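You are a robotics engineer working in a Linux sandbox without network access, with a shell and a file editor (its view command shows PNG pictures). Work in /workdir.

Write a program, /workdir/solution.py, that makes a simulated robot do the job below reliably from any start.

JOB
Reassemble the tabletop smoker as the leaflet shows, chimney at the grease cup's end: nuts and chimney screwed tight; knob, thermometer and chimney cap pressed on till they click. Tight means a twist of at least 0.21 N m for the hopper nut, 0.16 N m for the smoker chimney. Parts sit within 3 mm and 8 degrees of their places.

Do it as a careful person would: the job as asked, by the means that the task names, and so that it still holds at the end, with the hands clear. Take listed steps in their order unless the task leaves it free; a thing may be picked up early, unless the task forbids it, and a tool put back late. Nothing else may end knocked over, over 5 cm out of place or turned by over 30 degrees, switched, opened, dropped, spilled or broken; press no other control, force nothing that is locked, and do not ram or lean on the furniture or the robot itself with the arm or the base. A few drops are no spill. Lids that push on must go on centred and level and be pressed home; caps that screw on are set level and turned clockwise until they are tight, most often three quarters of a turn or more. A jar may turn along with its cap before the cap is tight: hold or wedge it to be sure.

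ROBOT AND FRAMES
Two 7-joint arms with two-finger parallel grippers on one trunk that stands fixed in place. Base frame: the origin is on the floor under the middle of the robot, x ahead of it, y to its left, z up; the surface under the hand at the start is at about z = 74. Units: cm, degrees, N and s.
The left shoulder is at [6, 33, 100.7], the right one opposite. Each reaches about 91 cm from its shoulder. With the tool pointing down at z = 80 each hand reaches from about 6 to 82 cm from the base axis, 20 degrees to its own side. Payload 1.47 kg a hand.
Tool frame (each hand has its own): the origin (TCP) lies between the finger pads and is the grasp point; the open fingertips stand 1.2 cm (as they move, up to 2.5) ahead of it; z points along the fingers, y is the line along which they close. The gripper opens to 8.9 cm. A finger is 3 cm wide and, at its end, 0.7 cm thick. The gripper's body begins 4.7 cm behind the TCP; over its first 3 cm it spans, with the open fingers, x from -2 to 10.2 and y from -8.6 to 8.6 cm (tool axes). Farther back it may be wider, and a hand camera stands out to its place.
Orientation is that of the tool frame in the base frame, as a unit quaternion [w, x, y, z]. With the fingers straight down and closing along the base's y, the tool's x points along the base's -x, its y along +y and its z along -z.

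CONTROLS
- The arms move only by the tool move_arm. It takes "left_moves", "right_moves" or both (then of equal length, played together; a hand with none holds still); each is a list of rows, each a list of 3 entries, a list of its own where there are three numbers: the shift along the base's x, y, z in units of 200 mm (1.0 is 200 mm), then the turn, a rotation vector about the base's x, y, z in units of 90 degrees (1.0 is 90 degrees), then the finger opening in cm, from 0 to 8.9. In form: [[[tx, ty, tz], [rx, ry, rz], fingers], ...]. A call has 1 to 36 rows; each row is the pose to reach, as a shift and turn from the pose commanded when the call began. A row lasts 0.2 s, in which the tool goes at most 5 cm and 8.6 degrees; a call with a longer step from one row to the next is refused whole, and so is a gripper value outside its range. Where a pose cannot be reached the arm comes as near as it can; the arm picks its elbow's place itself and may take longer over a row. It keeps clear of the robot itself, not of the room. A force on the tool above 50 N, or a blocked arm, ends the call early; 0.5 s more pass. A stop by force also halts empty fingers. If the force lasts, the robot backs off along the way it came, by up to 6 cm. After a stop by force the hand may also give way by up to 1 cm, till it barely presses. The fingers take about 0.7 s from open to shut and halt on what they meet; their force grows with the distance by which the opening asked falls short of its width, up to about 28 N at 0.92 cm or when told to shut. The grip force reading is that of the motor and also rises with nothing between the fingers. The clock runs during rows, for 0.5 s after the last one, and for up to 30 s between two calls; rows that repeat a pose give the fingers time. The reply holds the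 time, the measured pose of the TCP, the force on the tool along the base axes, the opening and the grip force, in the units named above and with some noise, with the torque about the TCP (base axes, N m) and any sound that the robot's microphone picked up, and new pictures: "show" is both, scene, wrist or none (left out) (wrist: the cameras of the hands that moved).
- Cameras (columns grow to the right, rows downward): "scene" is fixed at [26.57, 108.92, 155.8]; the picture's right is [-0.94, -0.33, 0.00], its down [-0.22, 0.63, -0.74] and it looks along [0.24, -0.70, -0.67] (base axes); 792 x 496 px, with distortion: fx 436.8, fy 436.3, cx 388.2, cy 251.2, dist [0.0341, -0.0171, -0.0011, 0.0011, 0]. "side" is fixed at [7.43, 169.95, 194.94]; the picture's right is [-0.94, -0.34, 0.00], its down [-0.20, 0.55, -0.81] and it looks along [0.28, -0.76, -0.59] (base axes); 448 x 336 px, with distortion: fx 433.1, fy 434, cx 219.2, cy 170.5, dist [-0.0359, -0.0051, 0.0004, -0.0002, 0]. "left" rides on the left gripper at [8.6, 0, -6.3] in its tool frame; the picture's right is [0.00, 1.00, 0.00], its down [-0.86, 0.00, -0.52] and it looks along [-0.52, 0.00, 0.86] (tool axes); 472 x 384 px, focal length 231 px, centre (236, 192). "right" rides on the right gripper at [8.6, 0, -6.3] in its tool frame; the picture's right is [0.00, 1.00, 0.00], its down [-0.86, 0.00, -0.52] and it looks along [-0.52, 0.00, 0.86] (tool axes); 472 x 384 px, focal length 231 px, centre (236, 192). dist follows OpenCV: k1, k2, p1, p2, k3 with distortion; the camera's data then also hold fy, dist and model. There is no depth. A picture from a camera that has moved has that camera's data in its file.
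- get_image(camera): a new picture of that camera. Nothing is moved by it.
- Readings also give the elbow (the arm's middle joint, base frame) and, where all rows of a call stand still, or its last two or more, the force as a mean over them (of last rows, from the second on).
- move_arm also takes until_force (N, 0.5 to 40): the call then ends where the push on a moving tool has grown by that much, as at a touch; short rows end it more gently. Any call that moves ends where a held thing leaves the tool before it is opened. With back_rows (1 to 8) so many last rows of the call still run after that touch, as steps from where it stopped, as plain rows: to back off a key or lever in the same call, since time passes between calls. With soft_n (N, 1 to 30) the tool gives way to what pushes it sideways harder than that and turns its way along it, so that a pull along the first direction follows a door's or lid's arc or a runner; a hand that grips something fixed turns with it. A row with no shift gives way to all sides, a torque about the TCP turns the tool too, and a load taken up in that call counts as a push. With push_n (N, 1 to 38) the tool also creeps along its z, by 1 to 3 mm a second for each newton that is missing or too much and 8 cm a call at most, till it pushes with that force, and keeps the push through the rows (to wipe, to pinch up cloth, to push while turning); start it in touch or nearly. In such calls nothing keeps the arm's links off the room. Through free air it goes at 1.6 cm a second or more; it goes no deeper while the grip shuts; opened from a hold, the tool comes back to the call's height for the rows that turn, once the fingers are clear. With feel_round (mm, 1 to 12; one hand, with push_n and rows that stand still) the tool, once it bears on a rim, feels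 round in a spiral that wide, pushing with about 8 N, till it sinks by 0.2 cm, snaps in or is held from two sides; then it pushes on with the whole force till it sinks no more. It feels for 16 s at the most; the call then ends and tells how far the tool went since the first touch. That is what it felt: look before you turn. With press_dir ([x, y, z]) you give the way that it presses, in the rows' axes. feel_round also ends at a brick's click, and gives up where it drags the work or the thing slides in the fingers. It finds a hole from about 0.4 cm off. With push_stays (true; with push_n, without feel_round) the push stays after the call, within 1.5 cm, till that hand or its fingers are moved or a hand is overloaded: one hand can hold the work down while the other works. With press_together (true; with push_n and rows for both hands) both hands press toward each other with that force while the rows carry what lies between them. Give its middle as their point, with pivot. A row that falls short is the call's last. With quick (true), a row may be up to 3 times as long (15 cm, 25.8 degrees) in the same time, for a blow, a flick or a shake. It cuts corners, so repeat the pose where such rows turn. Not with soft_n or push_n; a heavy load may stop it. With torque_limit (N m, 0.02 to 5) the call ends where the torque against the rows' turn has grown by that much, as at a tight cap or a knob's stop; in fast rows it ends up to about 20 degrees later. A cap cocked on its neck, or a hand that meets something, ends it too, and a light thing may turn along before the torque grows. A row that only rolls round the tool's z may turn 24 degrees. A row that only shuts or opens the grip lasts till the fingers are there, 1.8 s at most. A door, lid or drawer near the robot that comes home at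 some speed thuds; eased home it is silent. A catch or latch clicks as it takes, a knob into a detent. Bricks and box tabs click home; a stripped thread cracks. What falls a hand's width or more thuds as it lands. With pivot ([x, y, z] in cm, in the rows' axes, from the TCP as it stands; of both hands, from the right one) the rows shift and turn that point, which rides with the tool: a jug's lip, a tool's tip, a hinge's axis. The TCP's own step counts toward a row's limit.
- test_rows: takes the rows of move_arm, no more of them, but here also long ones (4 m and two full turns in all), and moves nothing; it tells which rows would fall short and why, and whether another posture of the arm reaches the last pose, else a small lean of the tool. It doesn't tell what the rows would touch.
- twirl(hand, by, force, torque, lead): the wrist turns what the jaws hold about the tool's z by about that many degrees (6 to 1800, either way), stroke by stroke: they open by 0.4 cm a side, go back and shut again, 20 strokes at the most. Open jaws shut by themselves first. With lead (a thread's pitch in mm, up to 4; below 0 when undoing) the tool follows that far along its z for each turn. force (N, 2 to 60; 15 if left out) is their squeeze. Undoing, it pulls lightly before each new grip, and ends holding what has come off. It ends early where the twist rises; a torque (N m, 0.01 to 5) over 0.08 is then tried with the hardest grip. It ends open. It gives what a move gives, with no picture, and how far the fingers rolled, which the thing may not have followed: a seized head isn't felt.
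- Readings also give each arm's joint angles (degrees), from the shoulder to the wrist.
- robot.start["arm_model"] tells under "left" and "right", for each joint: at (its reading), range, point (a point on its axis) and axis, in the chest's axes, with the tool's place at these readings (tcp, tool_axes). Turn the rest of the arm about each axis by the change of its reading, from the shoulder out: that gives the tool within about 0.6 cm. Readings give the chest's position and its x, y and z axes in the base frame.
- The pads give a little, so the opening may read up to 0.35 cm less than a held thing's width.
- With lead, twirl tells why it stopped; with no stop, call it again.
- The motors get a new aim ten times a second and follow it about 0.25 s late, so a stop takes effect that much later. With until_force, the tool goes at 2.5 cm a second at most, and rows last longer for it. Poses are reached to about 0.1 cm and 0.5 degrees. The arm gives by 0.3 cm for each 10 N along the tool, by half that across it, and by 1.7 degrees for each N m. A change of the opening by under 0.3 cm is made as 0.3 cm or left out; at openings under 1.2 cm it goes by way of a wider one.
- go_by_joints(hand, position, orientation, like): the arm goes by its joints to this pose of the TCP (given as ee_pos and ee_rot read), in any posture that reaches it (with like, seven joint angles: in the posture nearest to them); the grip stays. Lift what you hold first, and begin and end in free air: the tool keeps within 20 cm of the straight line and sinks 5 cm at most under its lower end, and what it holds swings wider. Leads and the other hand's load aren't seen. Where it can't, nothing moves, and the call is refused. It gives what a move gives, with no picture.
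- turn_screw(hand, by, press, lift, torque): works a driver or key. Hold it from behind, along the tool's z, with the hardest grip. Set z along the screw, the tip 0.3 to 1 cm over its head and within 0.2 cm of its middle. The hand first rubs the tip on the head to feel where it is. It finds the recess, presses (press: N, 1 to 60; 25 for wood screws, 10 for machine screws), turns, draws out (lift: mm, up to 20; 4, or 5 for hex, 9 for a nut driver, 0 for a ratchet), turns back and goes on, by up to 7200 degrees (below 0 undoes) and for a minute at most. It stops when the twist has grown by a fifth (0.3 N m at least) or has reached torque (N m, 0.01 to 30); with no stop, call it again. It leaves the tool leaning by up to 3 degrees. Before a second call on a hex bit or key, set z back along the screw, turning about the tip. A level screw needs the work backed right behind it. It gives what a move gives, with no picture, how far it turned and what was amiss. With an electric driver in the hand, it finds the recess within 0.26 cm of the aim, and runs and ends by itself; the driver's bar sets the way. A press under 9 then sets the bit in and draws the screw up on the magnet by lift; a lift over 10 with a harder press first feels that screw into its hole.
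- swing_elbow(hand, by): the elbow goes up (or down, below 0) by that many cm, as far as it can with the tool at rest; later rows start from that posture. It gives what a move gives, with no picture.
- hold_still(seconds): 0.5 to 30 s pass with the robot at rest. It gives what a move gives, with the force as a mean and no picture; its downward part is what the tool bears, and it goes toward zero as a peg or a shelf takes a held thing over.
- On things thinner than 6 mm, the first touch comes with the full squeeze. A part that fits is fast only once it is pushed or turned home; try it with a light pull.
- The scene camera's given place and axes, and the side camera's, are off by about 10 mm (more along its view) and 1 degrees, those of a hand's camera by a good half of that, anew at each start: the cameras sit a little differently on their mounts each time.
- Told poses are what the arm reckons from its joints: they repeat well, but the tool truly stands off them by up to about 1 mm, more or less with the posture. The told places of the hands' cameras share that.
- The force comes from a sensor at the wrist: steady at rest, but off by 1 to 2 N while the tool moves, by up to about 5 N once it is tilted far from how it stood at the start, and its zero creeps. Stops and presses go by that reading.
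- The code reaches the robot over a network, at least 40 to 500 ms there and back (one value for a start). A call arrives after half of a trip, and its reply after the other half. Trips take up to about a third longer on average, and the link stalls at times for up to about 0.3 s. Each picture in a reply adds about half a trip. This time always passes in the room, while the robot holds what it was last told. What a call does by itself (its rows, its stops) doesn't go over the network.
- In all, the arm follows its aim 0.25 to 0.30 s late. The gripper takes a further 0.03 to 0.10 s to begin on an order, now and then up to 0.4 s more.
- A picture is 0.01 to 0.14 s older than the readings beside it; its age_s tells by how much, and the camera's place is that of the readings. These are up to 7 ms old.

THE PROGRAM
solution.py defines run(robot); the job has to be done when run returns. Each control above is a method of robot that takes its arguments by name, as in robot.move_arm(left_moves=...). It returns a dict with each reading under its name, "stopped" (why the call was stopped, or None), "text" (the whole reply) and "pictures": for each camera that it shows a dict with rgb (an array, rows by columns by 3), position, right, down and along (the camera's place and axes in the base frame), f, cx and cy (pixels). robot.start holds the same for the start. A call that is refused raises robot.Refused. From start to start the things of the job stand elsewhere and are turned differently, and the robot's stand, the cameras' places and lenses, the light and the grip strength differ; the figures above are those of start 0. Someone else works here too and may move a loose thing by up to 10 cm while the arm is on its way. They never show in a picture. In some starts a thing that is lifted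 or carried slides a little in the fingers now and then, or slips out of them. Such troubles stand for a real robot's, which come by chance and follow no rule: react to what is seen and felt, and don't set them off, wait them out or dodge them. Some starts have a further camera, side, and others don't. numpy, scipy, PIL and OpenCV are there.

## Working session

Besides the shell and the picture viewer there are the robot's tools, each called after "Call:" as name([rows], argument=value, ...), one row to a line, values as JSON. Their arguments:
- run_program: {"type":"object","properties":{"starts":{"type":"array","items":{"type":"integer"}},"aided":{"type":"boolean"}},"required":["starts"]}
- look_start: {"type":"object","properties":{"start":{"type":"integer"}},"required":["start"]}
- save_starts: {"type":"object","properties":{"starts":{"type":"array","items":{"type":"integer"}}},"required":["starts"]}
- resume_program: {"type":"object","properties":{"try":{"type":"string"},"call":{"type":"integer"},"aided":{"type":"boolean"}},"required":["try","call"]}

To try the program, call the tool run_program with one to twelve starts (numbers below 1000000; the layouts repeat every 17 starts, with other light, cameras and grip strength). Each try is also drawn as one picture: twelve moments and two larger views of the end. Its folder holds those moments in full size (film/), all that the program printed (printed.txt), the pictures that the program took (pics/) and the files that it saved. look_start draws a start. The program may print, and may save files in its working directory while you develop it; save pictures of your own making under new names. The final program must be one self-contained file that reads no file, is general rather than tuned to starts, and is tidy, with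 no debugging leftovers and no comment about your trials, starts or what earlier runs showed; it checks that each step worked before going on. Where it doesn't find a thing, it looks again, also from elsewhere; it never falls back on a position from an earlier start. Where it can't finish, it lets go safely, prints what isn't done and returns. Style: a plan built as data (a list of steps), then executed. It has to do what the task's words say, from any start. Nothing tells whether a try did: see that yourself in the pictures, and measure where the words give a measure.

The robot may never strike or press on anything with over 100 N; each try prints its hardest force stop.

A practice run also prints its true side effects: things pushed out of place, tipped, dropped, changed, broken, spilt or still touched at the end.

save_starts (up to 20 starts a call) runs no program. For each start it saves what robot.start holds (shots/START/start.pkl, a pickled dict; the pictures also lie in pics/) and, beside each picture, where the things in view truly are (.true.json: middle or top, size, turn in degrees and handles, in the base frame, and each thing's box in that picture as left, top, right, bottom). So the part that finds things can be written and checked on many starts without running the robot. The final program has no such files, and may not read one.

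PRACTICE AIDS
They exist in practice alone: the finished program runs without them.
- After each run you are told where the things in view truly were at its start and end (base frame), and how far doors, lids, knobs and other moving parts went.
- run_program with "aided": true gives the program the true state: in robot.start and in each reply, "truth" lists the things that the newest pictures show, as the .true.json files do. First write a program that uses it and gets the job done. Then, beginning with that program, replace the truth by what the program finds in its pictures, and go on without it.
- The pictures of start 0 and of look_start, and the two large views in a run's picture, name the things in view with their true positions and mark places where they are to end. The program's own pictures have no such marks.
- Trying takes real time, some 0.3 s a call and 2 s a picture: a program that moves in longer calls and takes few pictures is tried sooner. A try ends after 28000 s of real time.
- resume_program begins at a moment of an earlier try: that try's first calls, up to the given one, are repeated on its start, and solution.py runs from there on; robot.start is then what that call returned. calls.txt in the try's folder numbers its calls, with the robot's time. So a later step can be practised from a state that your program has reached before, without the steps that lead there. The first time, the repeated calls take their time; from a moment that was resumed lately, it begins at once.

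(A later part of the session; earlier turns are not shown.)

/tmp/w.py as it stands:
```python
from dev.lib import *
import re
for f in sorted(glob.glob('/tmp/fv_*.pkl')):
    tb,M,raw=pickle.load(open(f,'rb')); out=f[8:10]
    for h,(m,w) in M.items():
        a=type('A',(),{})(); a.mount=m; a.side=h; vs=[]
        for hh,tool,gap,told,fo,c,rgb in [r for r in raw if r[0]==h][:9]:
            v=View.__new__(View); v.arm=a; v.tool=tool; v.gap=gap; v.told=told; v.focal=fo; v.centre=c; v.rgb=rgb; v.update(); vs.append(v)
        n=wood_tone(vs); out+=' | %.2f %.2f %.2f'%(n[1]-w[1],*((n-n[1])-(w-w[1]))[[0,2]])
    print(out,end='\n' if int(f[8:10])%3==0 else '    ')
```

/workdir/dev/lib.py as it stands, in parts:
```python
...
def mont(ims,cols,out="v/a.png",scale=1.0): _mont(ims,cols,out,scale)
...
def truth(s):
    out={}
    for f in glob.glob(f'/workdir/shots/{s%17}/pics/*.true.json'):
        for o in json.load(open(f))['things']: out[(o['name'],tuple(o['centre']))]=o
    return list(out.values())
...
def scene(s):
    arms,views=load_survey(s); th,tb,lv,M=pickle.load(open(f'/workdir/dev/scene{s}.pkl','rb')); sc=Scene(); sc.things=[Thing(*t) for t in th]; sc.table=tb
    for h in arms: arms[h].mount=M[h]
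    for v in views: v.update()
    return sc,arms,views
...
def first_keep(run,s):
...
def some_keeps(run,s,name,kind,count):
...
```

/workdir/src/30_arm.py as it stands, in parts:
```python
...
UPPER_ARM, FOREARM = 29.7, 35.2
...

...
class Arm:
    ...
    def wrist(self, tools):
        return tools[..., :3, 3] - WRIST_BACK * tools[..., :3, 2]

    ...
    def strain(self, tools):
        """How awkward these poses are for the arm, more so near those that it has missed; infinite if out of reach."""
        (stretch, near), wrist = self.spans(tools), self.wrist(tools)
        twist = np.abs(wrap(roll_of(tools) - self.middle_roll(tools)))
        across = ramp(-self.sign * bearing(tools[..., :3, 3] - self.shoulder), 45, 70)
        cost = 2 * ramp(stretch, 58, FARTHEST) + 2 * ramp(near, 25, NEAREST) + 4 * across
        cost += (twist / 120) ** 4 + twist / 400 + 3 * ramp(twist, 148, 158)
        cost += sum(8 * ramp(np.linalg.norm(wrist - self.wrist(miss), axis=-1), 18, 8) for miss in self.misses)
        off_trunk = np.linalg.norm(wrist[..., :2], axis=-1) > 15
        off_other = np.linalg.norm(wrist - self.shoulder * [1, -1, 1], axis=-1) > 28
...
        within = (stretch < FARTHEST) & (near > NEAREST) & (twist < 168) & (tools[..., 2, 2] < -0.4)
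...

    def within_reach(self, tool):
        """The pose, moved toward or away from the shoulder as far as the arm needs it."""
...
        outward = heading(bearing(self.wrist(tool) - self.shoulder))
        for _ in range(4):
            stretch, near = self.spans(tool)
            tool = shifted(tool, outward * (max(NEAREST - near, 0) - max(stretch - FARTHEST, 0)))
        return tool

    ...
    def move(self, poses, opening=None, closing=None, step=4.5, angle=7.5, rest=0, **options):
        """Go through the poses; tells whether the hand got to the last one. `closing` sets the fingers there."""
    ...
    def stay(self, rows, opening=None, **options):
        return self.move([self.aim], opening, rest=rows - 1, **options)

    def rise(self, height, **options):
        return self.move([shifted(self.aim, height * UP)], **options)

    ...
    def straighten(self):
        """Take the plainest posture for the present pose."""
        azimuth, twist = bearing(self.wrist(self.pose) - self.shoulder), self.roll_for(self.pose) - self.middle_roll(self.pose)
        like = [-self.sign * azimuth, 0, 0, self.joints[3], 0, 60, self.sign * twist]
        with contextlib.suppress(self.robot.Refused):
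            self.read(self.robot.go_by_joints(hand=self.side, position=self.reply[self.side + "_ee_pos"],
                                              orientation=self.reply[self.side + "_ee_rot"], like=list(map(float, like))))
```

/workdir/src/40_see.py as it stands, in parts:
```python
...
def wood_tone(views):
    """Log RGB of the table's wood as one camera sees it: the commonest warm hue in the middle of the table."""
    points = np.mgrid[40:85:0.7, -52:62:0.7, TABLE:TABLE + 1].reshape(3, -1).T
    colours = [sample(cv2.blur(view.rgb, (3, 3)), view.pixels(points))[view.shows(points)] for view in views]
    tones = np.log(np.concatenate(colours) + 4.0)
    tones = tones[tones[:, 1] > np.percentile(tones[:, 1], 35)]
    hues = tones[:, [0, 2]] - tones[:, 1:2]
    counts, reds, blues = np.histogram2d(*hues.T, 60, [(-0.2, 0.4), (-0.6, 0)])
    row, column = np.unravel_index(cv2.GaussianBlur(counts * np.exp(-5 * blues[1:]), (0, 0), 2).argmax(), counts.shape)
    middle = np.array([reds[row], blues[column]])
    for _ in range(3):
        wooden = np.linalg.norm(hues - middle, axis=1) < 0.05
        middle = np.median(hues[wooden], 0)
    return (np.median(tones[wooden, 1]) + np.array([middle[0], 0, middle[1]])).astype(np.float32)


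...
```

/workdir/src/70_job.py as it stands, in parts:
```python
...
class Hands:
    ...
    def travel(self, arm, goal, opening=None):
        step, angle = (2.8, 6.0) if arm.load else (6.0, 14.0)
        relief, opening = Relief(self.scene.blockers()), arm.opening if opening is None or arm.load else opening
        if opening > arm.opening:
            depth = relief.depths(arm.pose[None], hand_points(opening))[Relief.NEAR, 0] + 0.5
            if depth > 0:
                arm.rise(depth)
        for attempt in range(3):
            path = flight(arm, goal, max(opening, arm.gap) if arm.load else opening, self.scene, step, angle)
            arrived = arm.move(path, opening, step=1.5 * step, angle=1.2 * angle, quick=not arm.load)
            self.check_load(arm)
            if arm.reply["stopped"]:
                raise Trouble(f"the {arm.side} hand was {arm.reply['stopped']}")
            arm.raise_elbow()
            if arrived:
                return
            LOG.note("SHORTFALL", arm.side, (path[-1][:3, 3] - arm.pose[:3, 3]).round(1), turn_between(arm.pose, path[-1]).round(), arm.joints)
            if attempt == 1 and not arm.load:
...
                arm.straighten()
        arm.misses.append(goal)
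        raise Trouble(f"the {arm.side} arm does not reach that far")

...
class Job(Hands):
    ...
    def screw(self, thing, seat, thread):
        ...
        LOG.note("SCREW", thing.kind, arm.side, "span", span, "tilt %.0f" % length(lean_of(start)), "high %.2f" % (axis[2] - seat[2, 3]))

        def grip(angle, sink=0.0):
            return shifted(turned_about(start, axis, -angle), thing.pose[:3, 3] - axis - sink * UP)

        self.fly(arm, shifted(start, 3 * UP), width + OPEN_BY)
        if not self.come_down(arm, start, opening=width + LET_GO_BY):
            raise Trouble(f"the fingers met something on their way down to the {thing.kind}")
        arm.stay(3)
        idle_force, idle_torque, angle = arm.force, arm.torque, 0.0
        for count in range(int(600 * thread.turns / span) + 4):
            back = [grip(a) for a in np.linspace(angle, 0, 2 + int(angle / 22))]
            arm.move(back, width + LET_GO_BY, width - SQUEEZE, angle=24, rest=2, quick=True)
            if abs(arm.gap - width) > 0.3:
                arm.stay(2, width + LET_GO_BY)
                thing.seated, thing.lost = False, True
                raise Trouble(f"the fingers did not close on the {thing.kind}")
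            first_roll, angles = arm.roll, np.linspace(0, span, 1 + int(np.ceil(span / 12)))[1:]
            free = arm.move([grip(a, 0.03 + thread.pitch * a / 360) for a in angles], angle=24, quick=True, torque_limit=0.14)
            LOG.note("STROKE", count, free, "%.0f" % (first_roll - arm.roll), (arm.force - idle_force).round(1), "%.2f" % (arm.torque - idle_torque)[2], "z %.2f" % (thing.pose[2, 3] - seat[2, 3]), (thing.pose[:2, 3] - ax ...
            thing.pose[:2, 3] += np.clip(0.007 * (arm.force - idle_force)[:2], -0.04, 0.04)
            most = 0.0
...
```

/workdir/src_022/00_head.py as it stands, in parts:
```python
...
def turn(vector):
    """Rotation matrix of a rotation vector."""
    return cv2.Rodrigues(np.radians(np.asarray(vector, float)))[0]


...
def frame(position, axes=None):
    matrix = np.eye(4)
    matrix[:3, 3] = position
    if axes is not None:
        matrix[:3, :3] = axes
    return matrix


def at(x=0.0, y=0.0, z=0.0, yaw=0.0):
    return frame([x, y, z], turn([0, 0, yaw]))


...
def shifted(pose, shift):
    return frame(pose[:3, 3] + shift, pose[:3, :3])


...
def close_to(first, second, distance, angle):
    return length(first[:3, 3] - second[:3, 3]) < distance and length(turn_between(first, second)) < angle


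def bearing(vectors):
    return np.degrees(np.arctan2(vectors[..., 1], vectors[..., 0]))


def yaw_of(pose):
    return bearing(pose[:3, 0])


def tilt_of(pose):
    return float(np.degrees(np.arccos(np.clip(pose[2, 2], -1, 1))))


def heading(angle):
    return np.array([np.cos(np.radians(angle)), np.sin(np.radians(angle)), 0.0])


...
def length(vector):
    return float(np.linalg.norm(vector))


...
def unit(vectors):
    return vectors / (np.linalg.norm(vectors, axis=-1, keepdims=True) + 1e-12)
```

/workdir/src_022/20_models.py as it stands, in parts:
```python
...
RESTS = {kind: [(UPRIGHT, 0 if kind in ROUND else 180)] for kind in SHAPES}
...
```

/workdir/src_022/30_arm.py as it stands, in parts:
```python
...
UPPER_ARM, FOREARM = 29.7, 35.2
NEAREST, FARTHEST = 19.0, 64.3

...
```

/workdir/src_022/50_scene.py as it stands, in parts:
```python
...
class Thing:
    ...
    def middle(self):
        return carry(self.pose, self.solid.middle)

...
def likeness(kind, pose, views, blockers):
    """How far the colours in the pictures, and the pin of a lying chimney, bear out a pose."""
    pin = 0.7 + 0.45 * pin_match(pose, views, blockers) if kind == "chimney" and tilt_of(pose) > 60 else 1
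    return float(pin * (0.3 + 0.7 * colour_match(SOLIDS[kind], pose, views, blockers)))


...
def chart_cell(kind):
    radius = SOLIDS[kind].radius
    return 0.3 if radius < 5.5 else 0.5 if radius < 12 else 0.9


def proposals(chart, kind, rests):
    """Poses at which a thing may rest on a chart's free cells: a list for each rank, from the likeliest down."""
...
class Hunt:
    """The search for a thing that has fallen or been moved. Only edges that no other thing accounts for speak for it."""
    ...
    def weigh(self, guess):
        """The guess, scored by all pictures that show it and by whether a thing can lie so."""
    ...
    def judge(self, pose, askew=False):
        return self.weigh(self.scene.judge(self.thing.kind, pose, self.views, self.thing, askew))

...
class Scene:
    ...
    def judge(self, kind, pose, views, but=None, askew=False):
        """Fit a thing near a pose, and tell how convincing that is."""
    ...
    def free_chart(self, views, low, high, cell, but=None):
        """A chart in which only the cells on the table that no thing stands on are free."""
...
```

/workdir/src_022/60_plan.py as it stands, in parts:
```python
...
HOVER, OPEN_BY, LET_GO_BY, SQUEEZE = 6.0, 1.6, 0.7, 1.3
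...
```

```bash
cd /workdir && export OMP_NUM_THREADS=1 OPENBLAS_NUM_THREADS=1 && python - <<'E'
from tools.ed import *
sub('30_arm.py','NEAREST, FARTHEST = 19.0, 64.3','NEAREST, FARTHEST, NEAREST_TIP = 19.0, 64.3, 15.0')
sub('30_arm.py','''        within = (stretch < FARTHEST) & (near > NEAREST) & (twist < 168) & (tools[..., 2, 2] < -0.4)
        return np.where(within & off_trunk & off_other, cost, np.inf)
''','''        off_own = np.linalg.norm(tools[..., :2, 3] - self.shoulder[:2], axis=-1) > NEAREST_TIP
        within = (stretch < FARTHEST) & (near > NEAREST) & (twist < 168) & (tools[..., 2, 2] < -0.4)
        return np.where(within & off_trunk & off_other & off_own, cost, np.inf)
''')
sub('30_arm.py','''        outward = heading(bearing(self.wrist(tool) - self.shoulder))
        for _ in range(4):
''','''        tip = (tool[:3, 3] - self.shoulder) * [1, 1, 0]
        tool = shifted(tool, unit(tip) * max(NEAREST_TIP - length(tip), 0))
        outward = heading(bearing(self.wrist(tool) - self.shoulder))
        for _ in range(4):
''')
sub('70_job.py','''            if attempt == 1 and not arm.load:
                arm.rise(6)
                arm.straighten()
''','''            if "robot's body" in arm.reply["text"] or not close_to(arm.pose, goal, 99, 99) and 0:
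                pass
            if attempt == 1 and not arm.load:
                arm.rise(6)
                arm.straighten()
''') if 0 else None
sub('70_job.py','''            if attempt == 1 and not arm.load:
                arm.rise(6)
                arm.straighten()
''','''            if attempt == 1 and not arm.load:
                arm.move([shifted(arm.pose, [5 * (arm.pose[0, 3] < 25), 0, 6])])
                arm.straighten()
''')
sub('70_job.py','''        arm.stay(3)
        idle_force, idle_torque, angle = arm.force, arm.torque, 0.0
        for count in range(int(600 * thread.turns / span) + 4):
            back = [grip(a) for a in np.linspace(angle, 0, 2 + int(angle / 22))]
            arm.move(back, width + LET_GO_BY, width - SQUEEZE, angle=24, rest=2, quick=True)
''','''        # The sensor's zero changes as the hand turns, so it is read along the stroke with the fingers open.
        marks, zeros = np.linspace(0, span, 2 + int(span / 60)), []
        for mark in marks:
            arm.move(swing(mark), angle=24, rest=3)
            zeros.append(sensed())
        zeros = np.array(zeros)
        limit = 0.14 + zeros[:, 2].max() - zeros[0, 2]
        for count in range(int(600 * thread.turns / span) + 4):
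            arm.move(swing(0), width + LET_GO_BY, width - SQUEEZE, angle=24, rest=2, quick=True)
''') if 0 else None
E
cat > /tmp/a.py <<'E'
from dev.lib import *
LOG.loud=True
Ks=some_keeps('022',84,'take,relocate','auger',8)
true=at(43.5,-23.5,76.0,90)
for K in Ks[1:6]:
    sc=K.scene; th=K.thing; print('views',len(K.views),th.pose[:3,3].round(1),th.lost)
    h=Hunt(sc,th,K.views)
    best=max((sc.judge('auger',true@frame([0,0,0],turn([a,0,0])),K.views,th) for a in range(0,360,30)),key=score_of)
    print(' true',round(best.score,2),best.pose[:3,3].round(2),'weigh',round(h.weigh(best).score,2),'like',likeness('auger',best.pose,K.views,h.blockers))
    ch=sc.free_chart(K.views,(30,-38),(56,-10),chart_cell('auger'),th)
    print(' prop',[(k,p[:3,3].round(1).tolist(),round(yaw_of(p))) for k,ps in enumerate(proposals(ch,'auger',RESTS['auger'])[:3]) for p in ps[::2]])
E
python /tmp/a.py
```

```text
views 5 [110.3 -13.1  75.2] True
 true 0.0 [ 43.5 -23.5  76. ] weigh 0.0 like 0.3
 prop [(0, [36.0, -35.9, 75.3], 0), (0, [36.0, -35.9, 75.6], 0), (0, [36.0, -35.9, 76.0], 0), (0, [47.1, -36.8, 75.3], 173), (0, [47.1, -36.8, 75.6], 173), (0, [47.1, -36.8, 76.0], 173), (1, [36.0, -35.6, 75.3], 6), (1, [36.0, -35.6, 75.6], 6), (1, [36.0, -35.6, 76.0], 6), (1, [47.4, -37.1, 75.3], 178), (1, [47.4, -37.1, 75.6], 178), (1, [47.4, -37.1, 76.0], 178), (2, [36.6, -22.4, 75.3], 0), (2, [36.6, -22.4, 75.6], 0), (2, [36.6, -22.4, 76.0], 0), (2, [47.4, -36.8, 75.3], 173), (2, [47.4, -36.8, 75.6], 173), (2, [47.4, -36.8, 76.0], 173)]
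views 0 [125.7 -19.7  74.9] True
 true 0.0 [ 43.5 -23.5  76. ] weigh 0.0 like 0.3
 prop [(0, [36.0, -35.9, 75.3], 0), (0, [36.0, -35.9, 75.6], 0), (0, [36.0, -35.9, 76.0], 0), (0, [47.1, -36.8, 75.3], 173), (0, [47.1, -36.8, 75.6], 173), (0, [47.1, -36.8, 76.0], 173), (1, [36.0, -35.6, 75.3], 6), (1, [36.0, -35.6, 75.6], 6), (1, [36.0, -35.6, 76.0], 6), (1, [47.4, -37.1, 75.3], 178), (1, [47.4, -37.1, 75.6], 178), (1, [47.4, -37.1, 76.0], 178), (2, [36.6, -22.4, 75.3], 0), (2, [36.6, -22.4, 75.6], 0), (2, [36.6, -22.4, 76.0], 0), (2, [47.4, -36.8, 75.3], 173), (2, [47.4, -36.8, 75.6], 173), (2, [47.4, -36.8, 76.0], 173)]
views 0 [125.7 -19.7  74.9] True
 true 0.0 [ 43.5 -23.5  76. ] weigh 0.0 like 0.3
 prop [(0, [36.0, -35.9, 75.3], 0), (0, [36.0, -35.9, 75.6], 0), (0, [36.0, -35.9, 76.0], 0), (0, [47.1, -36.8, 75.3], 173), (0, [47.1, -36.8, 75.6], 173), (0, [47.1, -36.8, 76.0], 173), (1, [36.0, -35.6, 75.3], 6), (1, [36.0, -35.6, 75.6], 6), (1, [36.0, -35.6, 76.0], 6), (1, [47.4, -37.1, 75.3], 178), (1, [47.4, -37.1, 75.6], 178), (1, [47.4, -37.1, 76.0], 178), (2, [36.6, -22.4, 75.3], 0), (2, [36.6, -22.4, 75.6], 0), (2, [36.6, -22.4, 76.0], 0), (2, [47.4, -36.8, 75.3], 173), (2, [47.4, -36.8, 75.6], 173), (2, [47.4, -36.8, 76.0], 173)]
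views 10 [125.7 -19.7  74.9] True
 true 0.53 [ 43.58 -23.36  76.02] weigh 0.08 like 0.8258116801926323
 prop [(0, [53.4, -23.0, 75.3], 100), (0, [53.7, -24.8, 75.6], 89), (0, [54.0, -24.8, 76.0], 95), (0, [52.8, -23.0, 75.3], 95), (0, [46.2, -23.3, 75.6], 89), (0, [46.2, -23.3, 76.0], 89), (1, [53.4, -19.4, 75.3], 95), (1, [44.1, -17.3, 75.6], 139), (1, [38.1, -21.2, 76.0], 156), (1, [45.9, -20.6, 75.3], 100), (1, [52.8, -23.0, 75.6], 95), (1, [53.1, -22.7, 76.0], 89), (2, [42.9, -17.9, 75.3], 178), (2, [46.5, -17.9, 75.6], 167), (2, [35.7, -20.9, 76.0], 67), (2, [45.6, -17.6, 75.3], 100), (2, [36.6, -18.5, 75.6], 78), (2, [37.2, -17.9, 76.0], 78)]
views 2 [ 44.9 -27.1  78.4] False
 true 0.57 [ 43.71 -23.46  75.98] weigh 0.08 like 0.8098911111667719
 prop [(0, [35.4, -27.2, 75.3], 95), (0, [35.7, -25.4, 75.6], 89), (0, [35.7, -25.4, 76.0], 89), (0, [35.7, -24.5, 75.3], 89), (0, [36.0, -24.5, 75.6], 89), (0, [36.0, -24.5, 76.0], 89), (1, [45.3, -29.0, 75.3], 173), (1, [35.7, -29.0, 75.6], 89), (1, [35.7, -29.0, 76.0], 89), (1, [43.2, -31.1, 75.3], 111), (1, [36.0, -28.4, 75.6], 89), (2, [41.4, -28.4, 75.3], 0), (2, [45.3, -28.4, 75.6], 173), (2, [45.3, -28.7, 76.0], 173), (2, [41.7, -26.3, 75.3], 117), (2, [42.6, -29.0, 75.6], 111)]
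```

```bash
cd /workdir && export OMP_NUM_THREADS=1 OPENBLAS_NUM_THREADS=1 && sed -i 's/return (np.median(tones\[wooden, 1\]) + np.array/return (np.percentile(tones[wooden, 1], 70) + np.array/' src/40_see.py && python /tmp/w.py | tr '|' '\n' | awk 'NF>=3{s+=$1;n++} END{print s/n}'; grep '^#' runs/022_start84/log.txt | cut -c3-200 | awk '/take auger right tilt 7/{exit} 1' | tail -22; grep '^#' runs/022_start84/log.txt | cut -c3-200 | awk '/take chimney/{p=1} p' | grep -v STROKE | head -12; python - <<'E'
from dev.lib import *
K=first_keep('022',84)
print([(t.kind,t.middle.round().tolist(),round(tilt_of(t.pose))) for t in K.scene.things])
print([(o['name'],o['centre']) for o in truth(84) if 'chim' in o['name'] or 'cowl' in o['name']])
ims=[v.rgb[...,::-1].copy() for v in K.views[:3]]+[K.views[i].rgb[...,::-1].copy() for i in (8,10,11)]
mont(ims,3)
E
```

```text
0.0195833
REFINE fan score 0.76 moved [ 0.11  0.1  -0.02] at [40.01 15.44 76.83] tilt 0
gap 2.00 of 2.00 force [0.82 0.54 0.63]
SLIDE fan 3 [ 0.09 -0.02  1.08] [ 0. -0. -0.] [0.55 0.54 0.51 0.71 0.7  0.66]
HOST smoker edges 0.57 [ 0.02  0.02 -0.  ]
SEAT fan short 0.02 [0.9 0.5 0.6]
HOST smoker edges 0.68 [ 0.04 -0.   -0.01]
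CHECK fan 0.64 [-0.01  0.05  0.  ] [0.  0.  0.2]
take motor right tilt 0 cost 0.1
REFINE motor score 0.61 moved [ 0.04  0.03 -0.05] at [43.52 -9.73 76.28] tilt 0
gap 4.00 of 4.00 force [0.67 0.65 0.55]
SLIDE motor 0 [-0.05  0.01  0.03] [-0. -0.  0.] 0.60
HOST smoker edges 0.53 [-0.01 -0.04 -0.  ]
SEAT motor short -0.06 [ 0.8  0.5 -1.4]
HOST smoker edges 0.65 [ 0. -0.  0.]
CHECK motor 0.59 [-0.08  0.05  0.  ] [0.  0.  0.2]
FIND auger 0.42 [125.5 -19.6  75.1] 44 True
SHORTFALL right [-3.4 12.1 -4.5] [ 0.  0. -0.] [  56.    75.  -107.9   57.6   87.7   95.9  175.5]
SHORTFALL right [-3.3 11.9 -4.4] [-0.  0. -1.] [  56.4   75.1 -107.8   58.1   87.7   95.8  175. ]
FIND auger 0.41 [125.7 -19.7  74.9] 29 True
FIND auger 0.0 [125.7 -19.7  74.9] 29 False
FIND auger 0.0 [125.7 -19.7  74.9] 29 False
FIND auger 0.44 [ 44.9 -27.1  78.4] 77 True
take chimney right tilt 40 cost 12.3
REFINE chimney score 0.17 moved [ 0.49 -0.15  0.  ] at [ 43.96 -22.77  75.89] tilt 90
TROUBLE the chimney is not where it was
FIND chimney 0.16 [ 45.1 -22.5  79.5] 88 True
FIND chimney 0.19 [ 34.1 -10.6  75.8] 90 False
FIND chimney 0.37 [42.6 58.  75.8] 90 False
take chimney left tilt 60 cost 7.6
REFINE chimney score 0.37 moved [-0.01  0.17 -0.02] at [42.62 58.11 75.79] tilt 90
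gap 3.59 of 3.60 force [-1.43  0.35  0.73]
SLIDE chimney 0 [ 0.01 -0.01  0.11] [-0.  0.  0.] 0.63
DOWN chimney short 0.32 tilt 30 [52. 43.] part tilt 0
take chimney left tilt 0 cost 1.3
[('smoker', [65.0, -2.0, 83.0], 0), ('hood', [87.0, 45.0, 80.0], 0), ('grate', [87.0, -58.0, 75.0], 0), ('cover', [51.0, -55.0, 76.0], 0), ('guard', [67.0, -55.0, 75.0], 0), ('grate', [93.0, -38.0, 75.0], 0), ('stand', [84.0, -19.0, 75.0], 0), ('hopper', [60.0, -39.0, 79.0], 0), ('pan', [60.0, 41.0, 75.0], 0), ('baffle', [44.0, 36.0, 77.0], 0), ('cradle', [43.0, -23.0, 75.0], 0), ('leaflet', [99.0, -3.0, 89.0], 0), ('nut', [41.0, -48.0, 75.0], 0), ('knob', [38.0, -61.0, 75.0], 0), ('nut', [42.0, -36.0, 75.0], 0), ('motor', [43.0, -10.0, 76.0], 0), ('thermometer', [84.0, -5.0, 76.0], 0), ('fan', [40.0, 15.0, 77.0], 0), ('plate', [39.0, 4.0, 76.0], 0), ('pot', [49.0, 22.0, 76.0], 0), ('cap', [60.0, 59.0, 75.0], 0), ('chimney', [44.0, -23.0, 76.0], 90), ('cup', [48.0, 13.0, 76.0], 0), ('auger', [110.0, -13.0, 75.0], 172)]
[]
```

View /workdir/v/a.png

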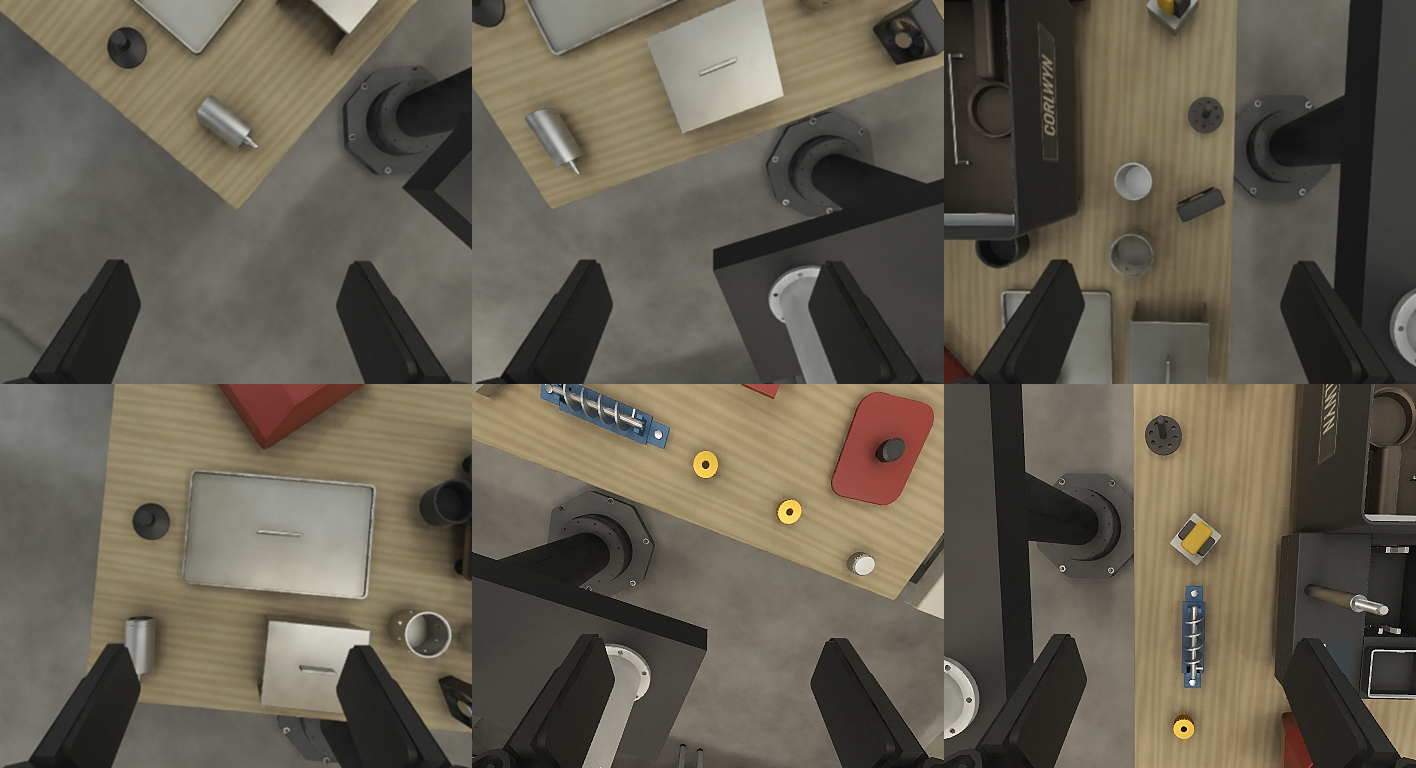

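```bash
cd /workdir; ls; cat build.sh; cat dev/log.py; wc -l src/*
```

```text
build.sh
dev
old
pics
runs
shots
solution.py
src
src_014
src_017
src_018
src_018b
src_019
src_022
start0
tools
v
cat src/[0-8]*.py dev/log.py $1 > solution.py


# ---- development only
import pickle as _pk, time as _time, sys as _sys
class _Log:
    def __init__(s,r):
        s._r=r; s.start=r.start; s.Refused=r.Refused; s._f=open('log.pkl','wb'); s._t=open('log.txt','w'); s._n=0; s._dump('start',{},r.start); s._t0=_time.time()
    def _dump(s,name,k,d):
        e=dict(d); e['pictures']={c:{**p,'rgb':cv2.imencode('.png',p['rgb'])[1]} for c,p in d.get('pictures',{}).items() if s._n<0}
        _pk.dump((name,k,e),s._f); s._f.flush()
    def note(s,*a):
        s._t.write('# '+' '.join(str(x) for x in a)+'\n'); s._t.flush()
        if a[0]=='TROUBLE' and not isinstance(a[1],Trouble):
            import traceback; s._t.write('# CRASH '+traceback.format_exc()[-1500:]); print('CRASH',traceback.format_exc()[-600:])
    def keep(s,name,job,thing=None,views=(),host=None):
        T=job.scene.things
        _pk.dump(('keep',name,dict(n=s._n,things=[(t.kind,t.pose,t.seated) for t in T],thing=T.index(thing) if thing in T else None,host=T.index(host) if host in T else None,hold=thing.hold if thing is not None and thing.grip is not None else None,flags=[(t.lost,t.askew,t.holder and t.holder.side) for t in T],
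          table=job.scene.table,level=job.scene.level,arms={a.side:(a.mount,a.wood) for a in job.arms},views=[(v.arm.side,v.tool,v.gap,v.told,v.focal,v.centre,cv2.imencode('.png',v.rgb)[1]) for v in views])),s._f); s._f.flush()
    def __getattr__(s,name):
        def call(**k):
            s._n+=1
            try: d=getattr(s._r,name)(**k)
            except s.Refused as e:
                s._t.write(f'{s._n} {name} REFUSED {e}\n'); _pk.dump((name,k,str(e)),s._f); raise
            s._dump(name,k,d)
            h=k.get('hand') or k.get('camera') or ('left' if 'left_moves' in k else 'right' if 'right_moves' in k else '')
            o='right' if h=='left' else 'left' if h else 'zzz'
            txt=' | '.join(l.replace(h+'_','') for l in d['text'].split('\n') if not l.startswith((o+'_',o+' joints','chest',h+' joints',h+'_elbow',h+'_ee_rot')))
            kk={a:(len(b) if a.endswith('moves') else b) for a,b in k.items()}
            s._t.write(f'{s._n} [{_time.time()-s._t0:.0f}] {name} {kk} {txt}\n'); s._t.flush()
            return d
        return call
_persist=Job.persist
def _p(self,action):
    try: _persist(self,action)
    except Trouble as t:
        print('GAVE UP',t); LOG.note('GAVEUP',t); self.free_hands()
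    except Exception:
        import traceback
        print('CRASH',traceback.format_exc()[-900:]); LOG.note('CRASH',traceback.format_exc()[-900:]); self.free_hands()
Job.persist=_p
ATTEMPTS=4
_run=run
def run(robot):
    global LOG
    LOG=_Log(robot); c=_time.process_time()
    np.set_printoptions(suppress=True,linewidth=200)
    try: _run(LOG)
    finally: print('real %.0f cpu %.0f'%(_time.time()-LOG._t0,_time.process_time()-c))
   106 src/00_head.py
   124 src/10_mesh.py
   163 src/20_models.py
   162 src/30_arm.py
   372 src/40_see.py
   473 src/50_scene.py
   392 src/60_plan.py
   543 src/70_job.py
  2335 total
```

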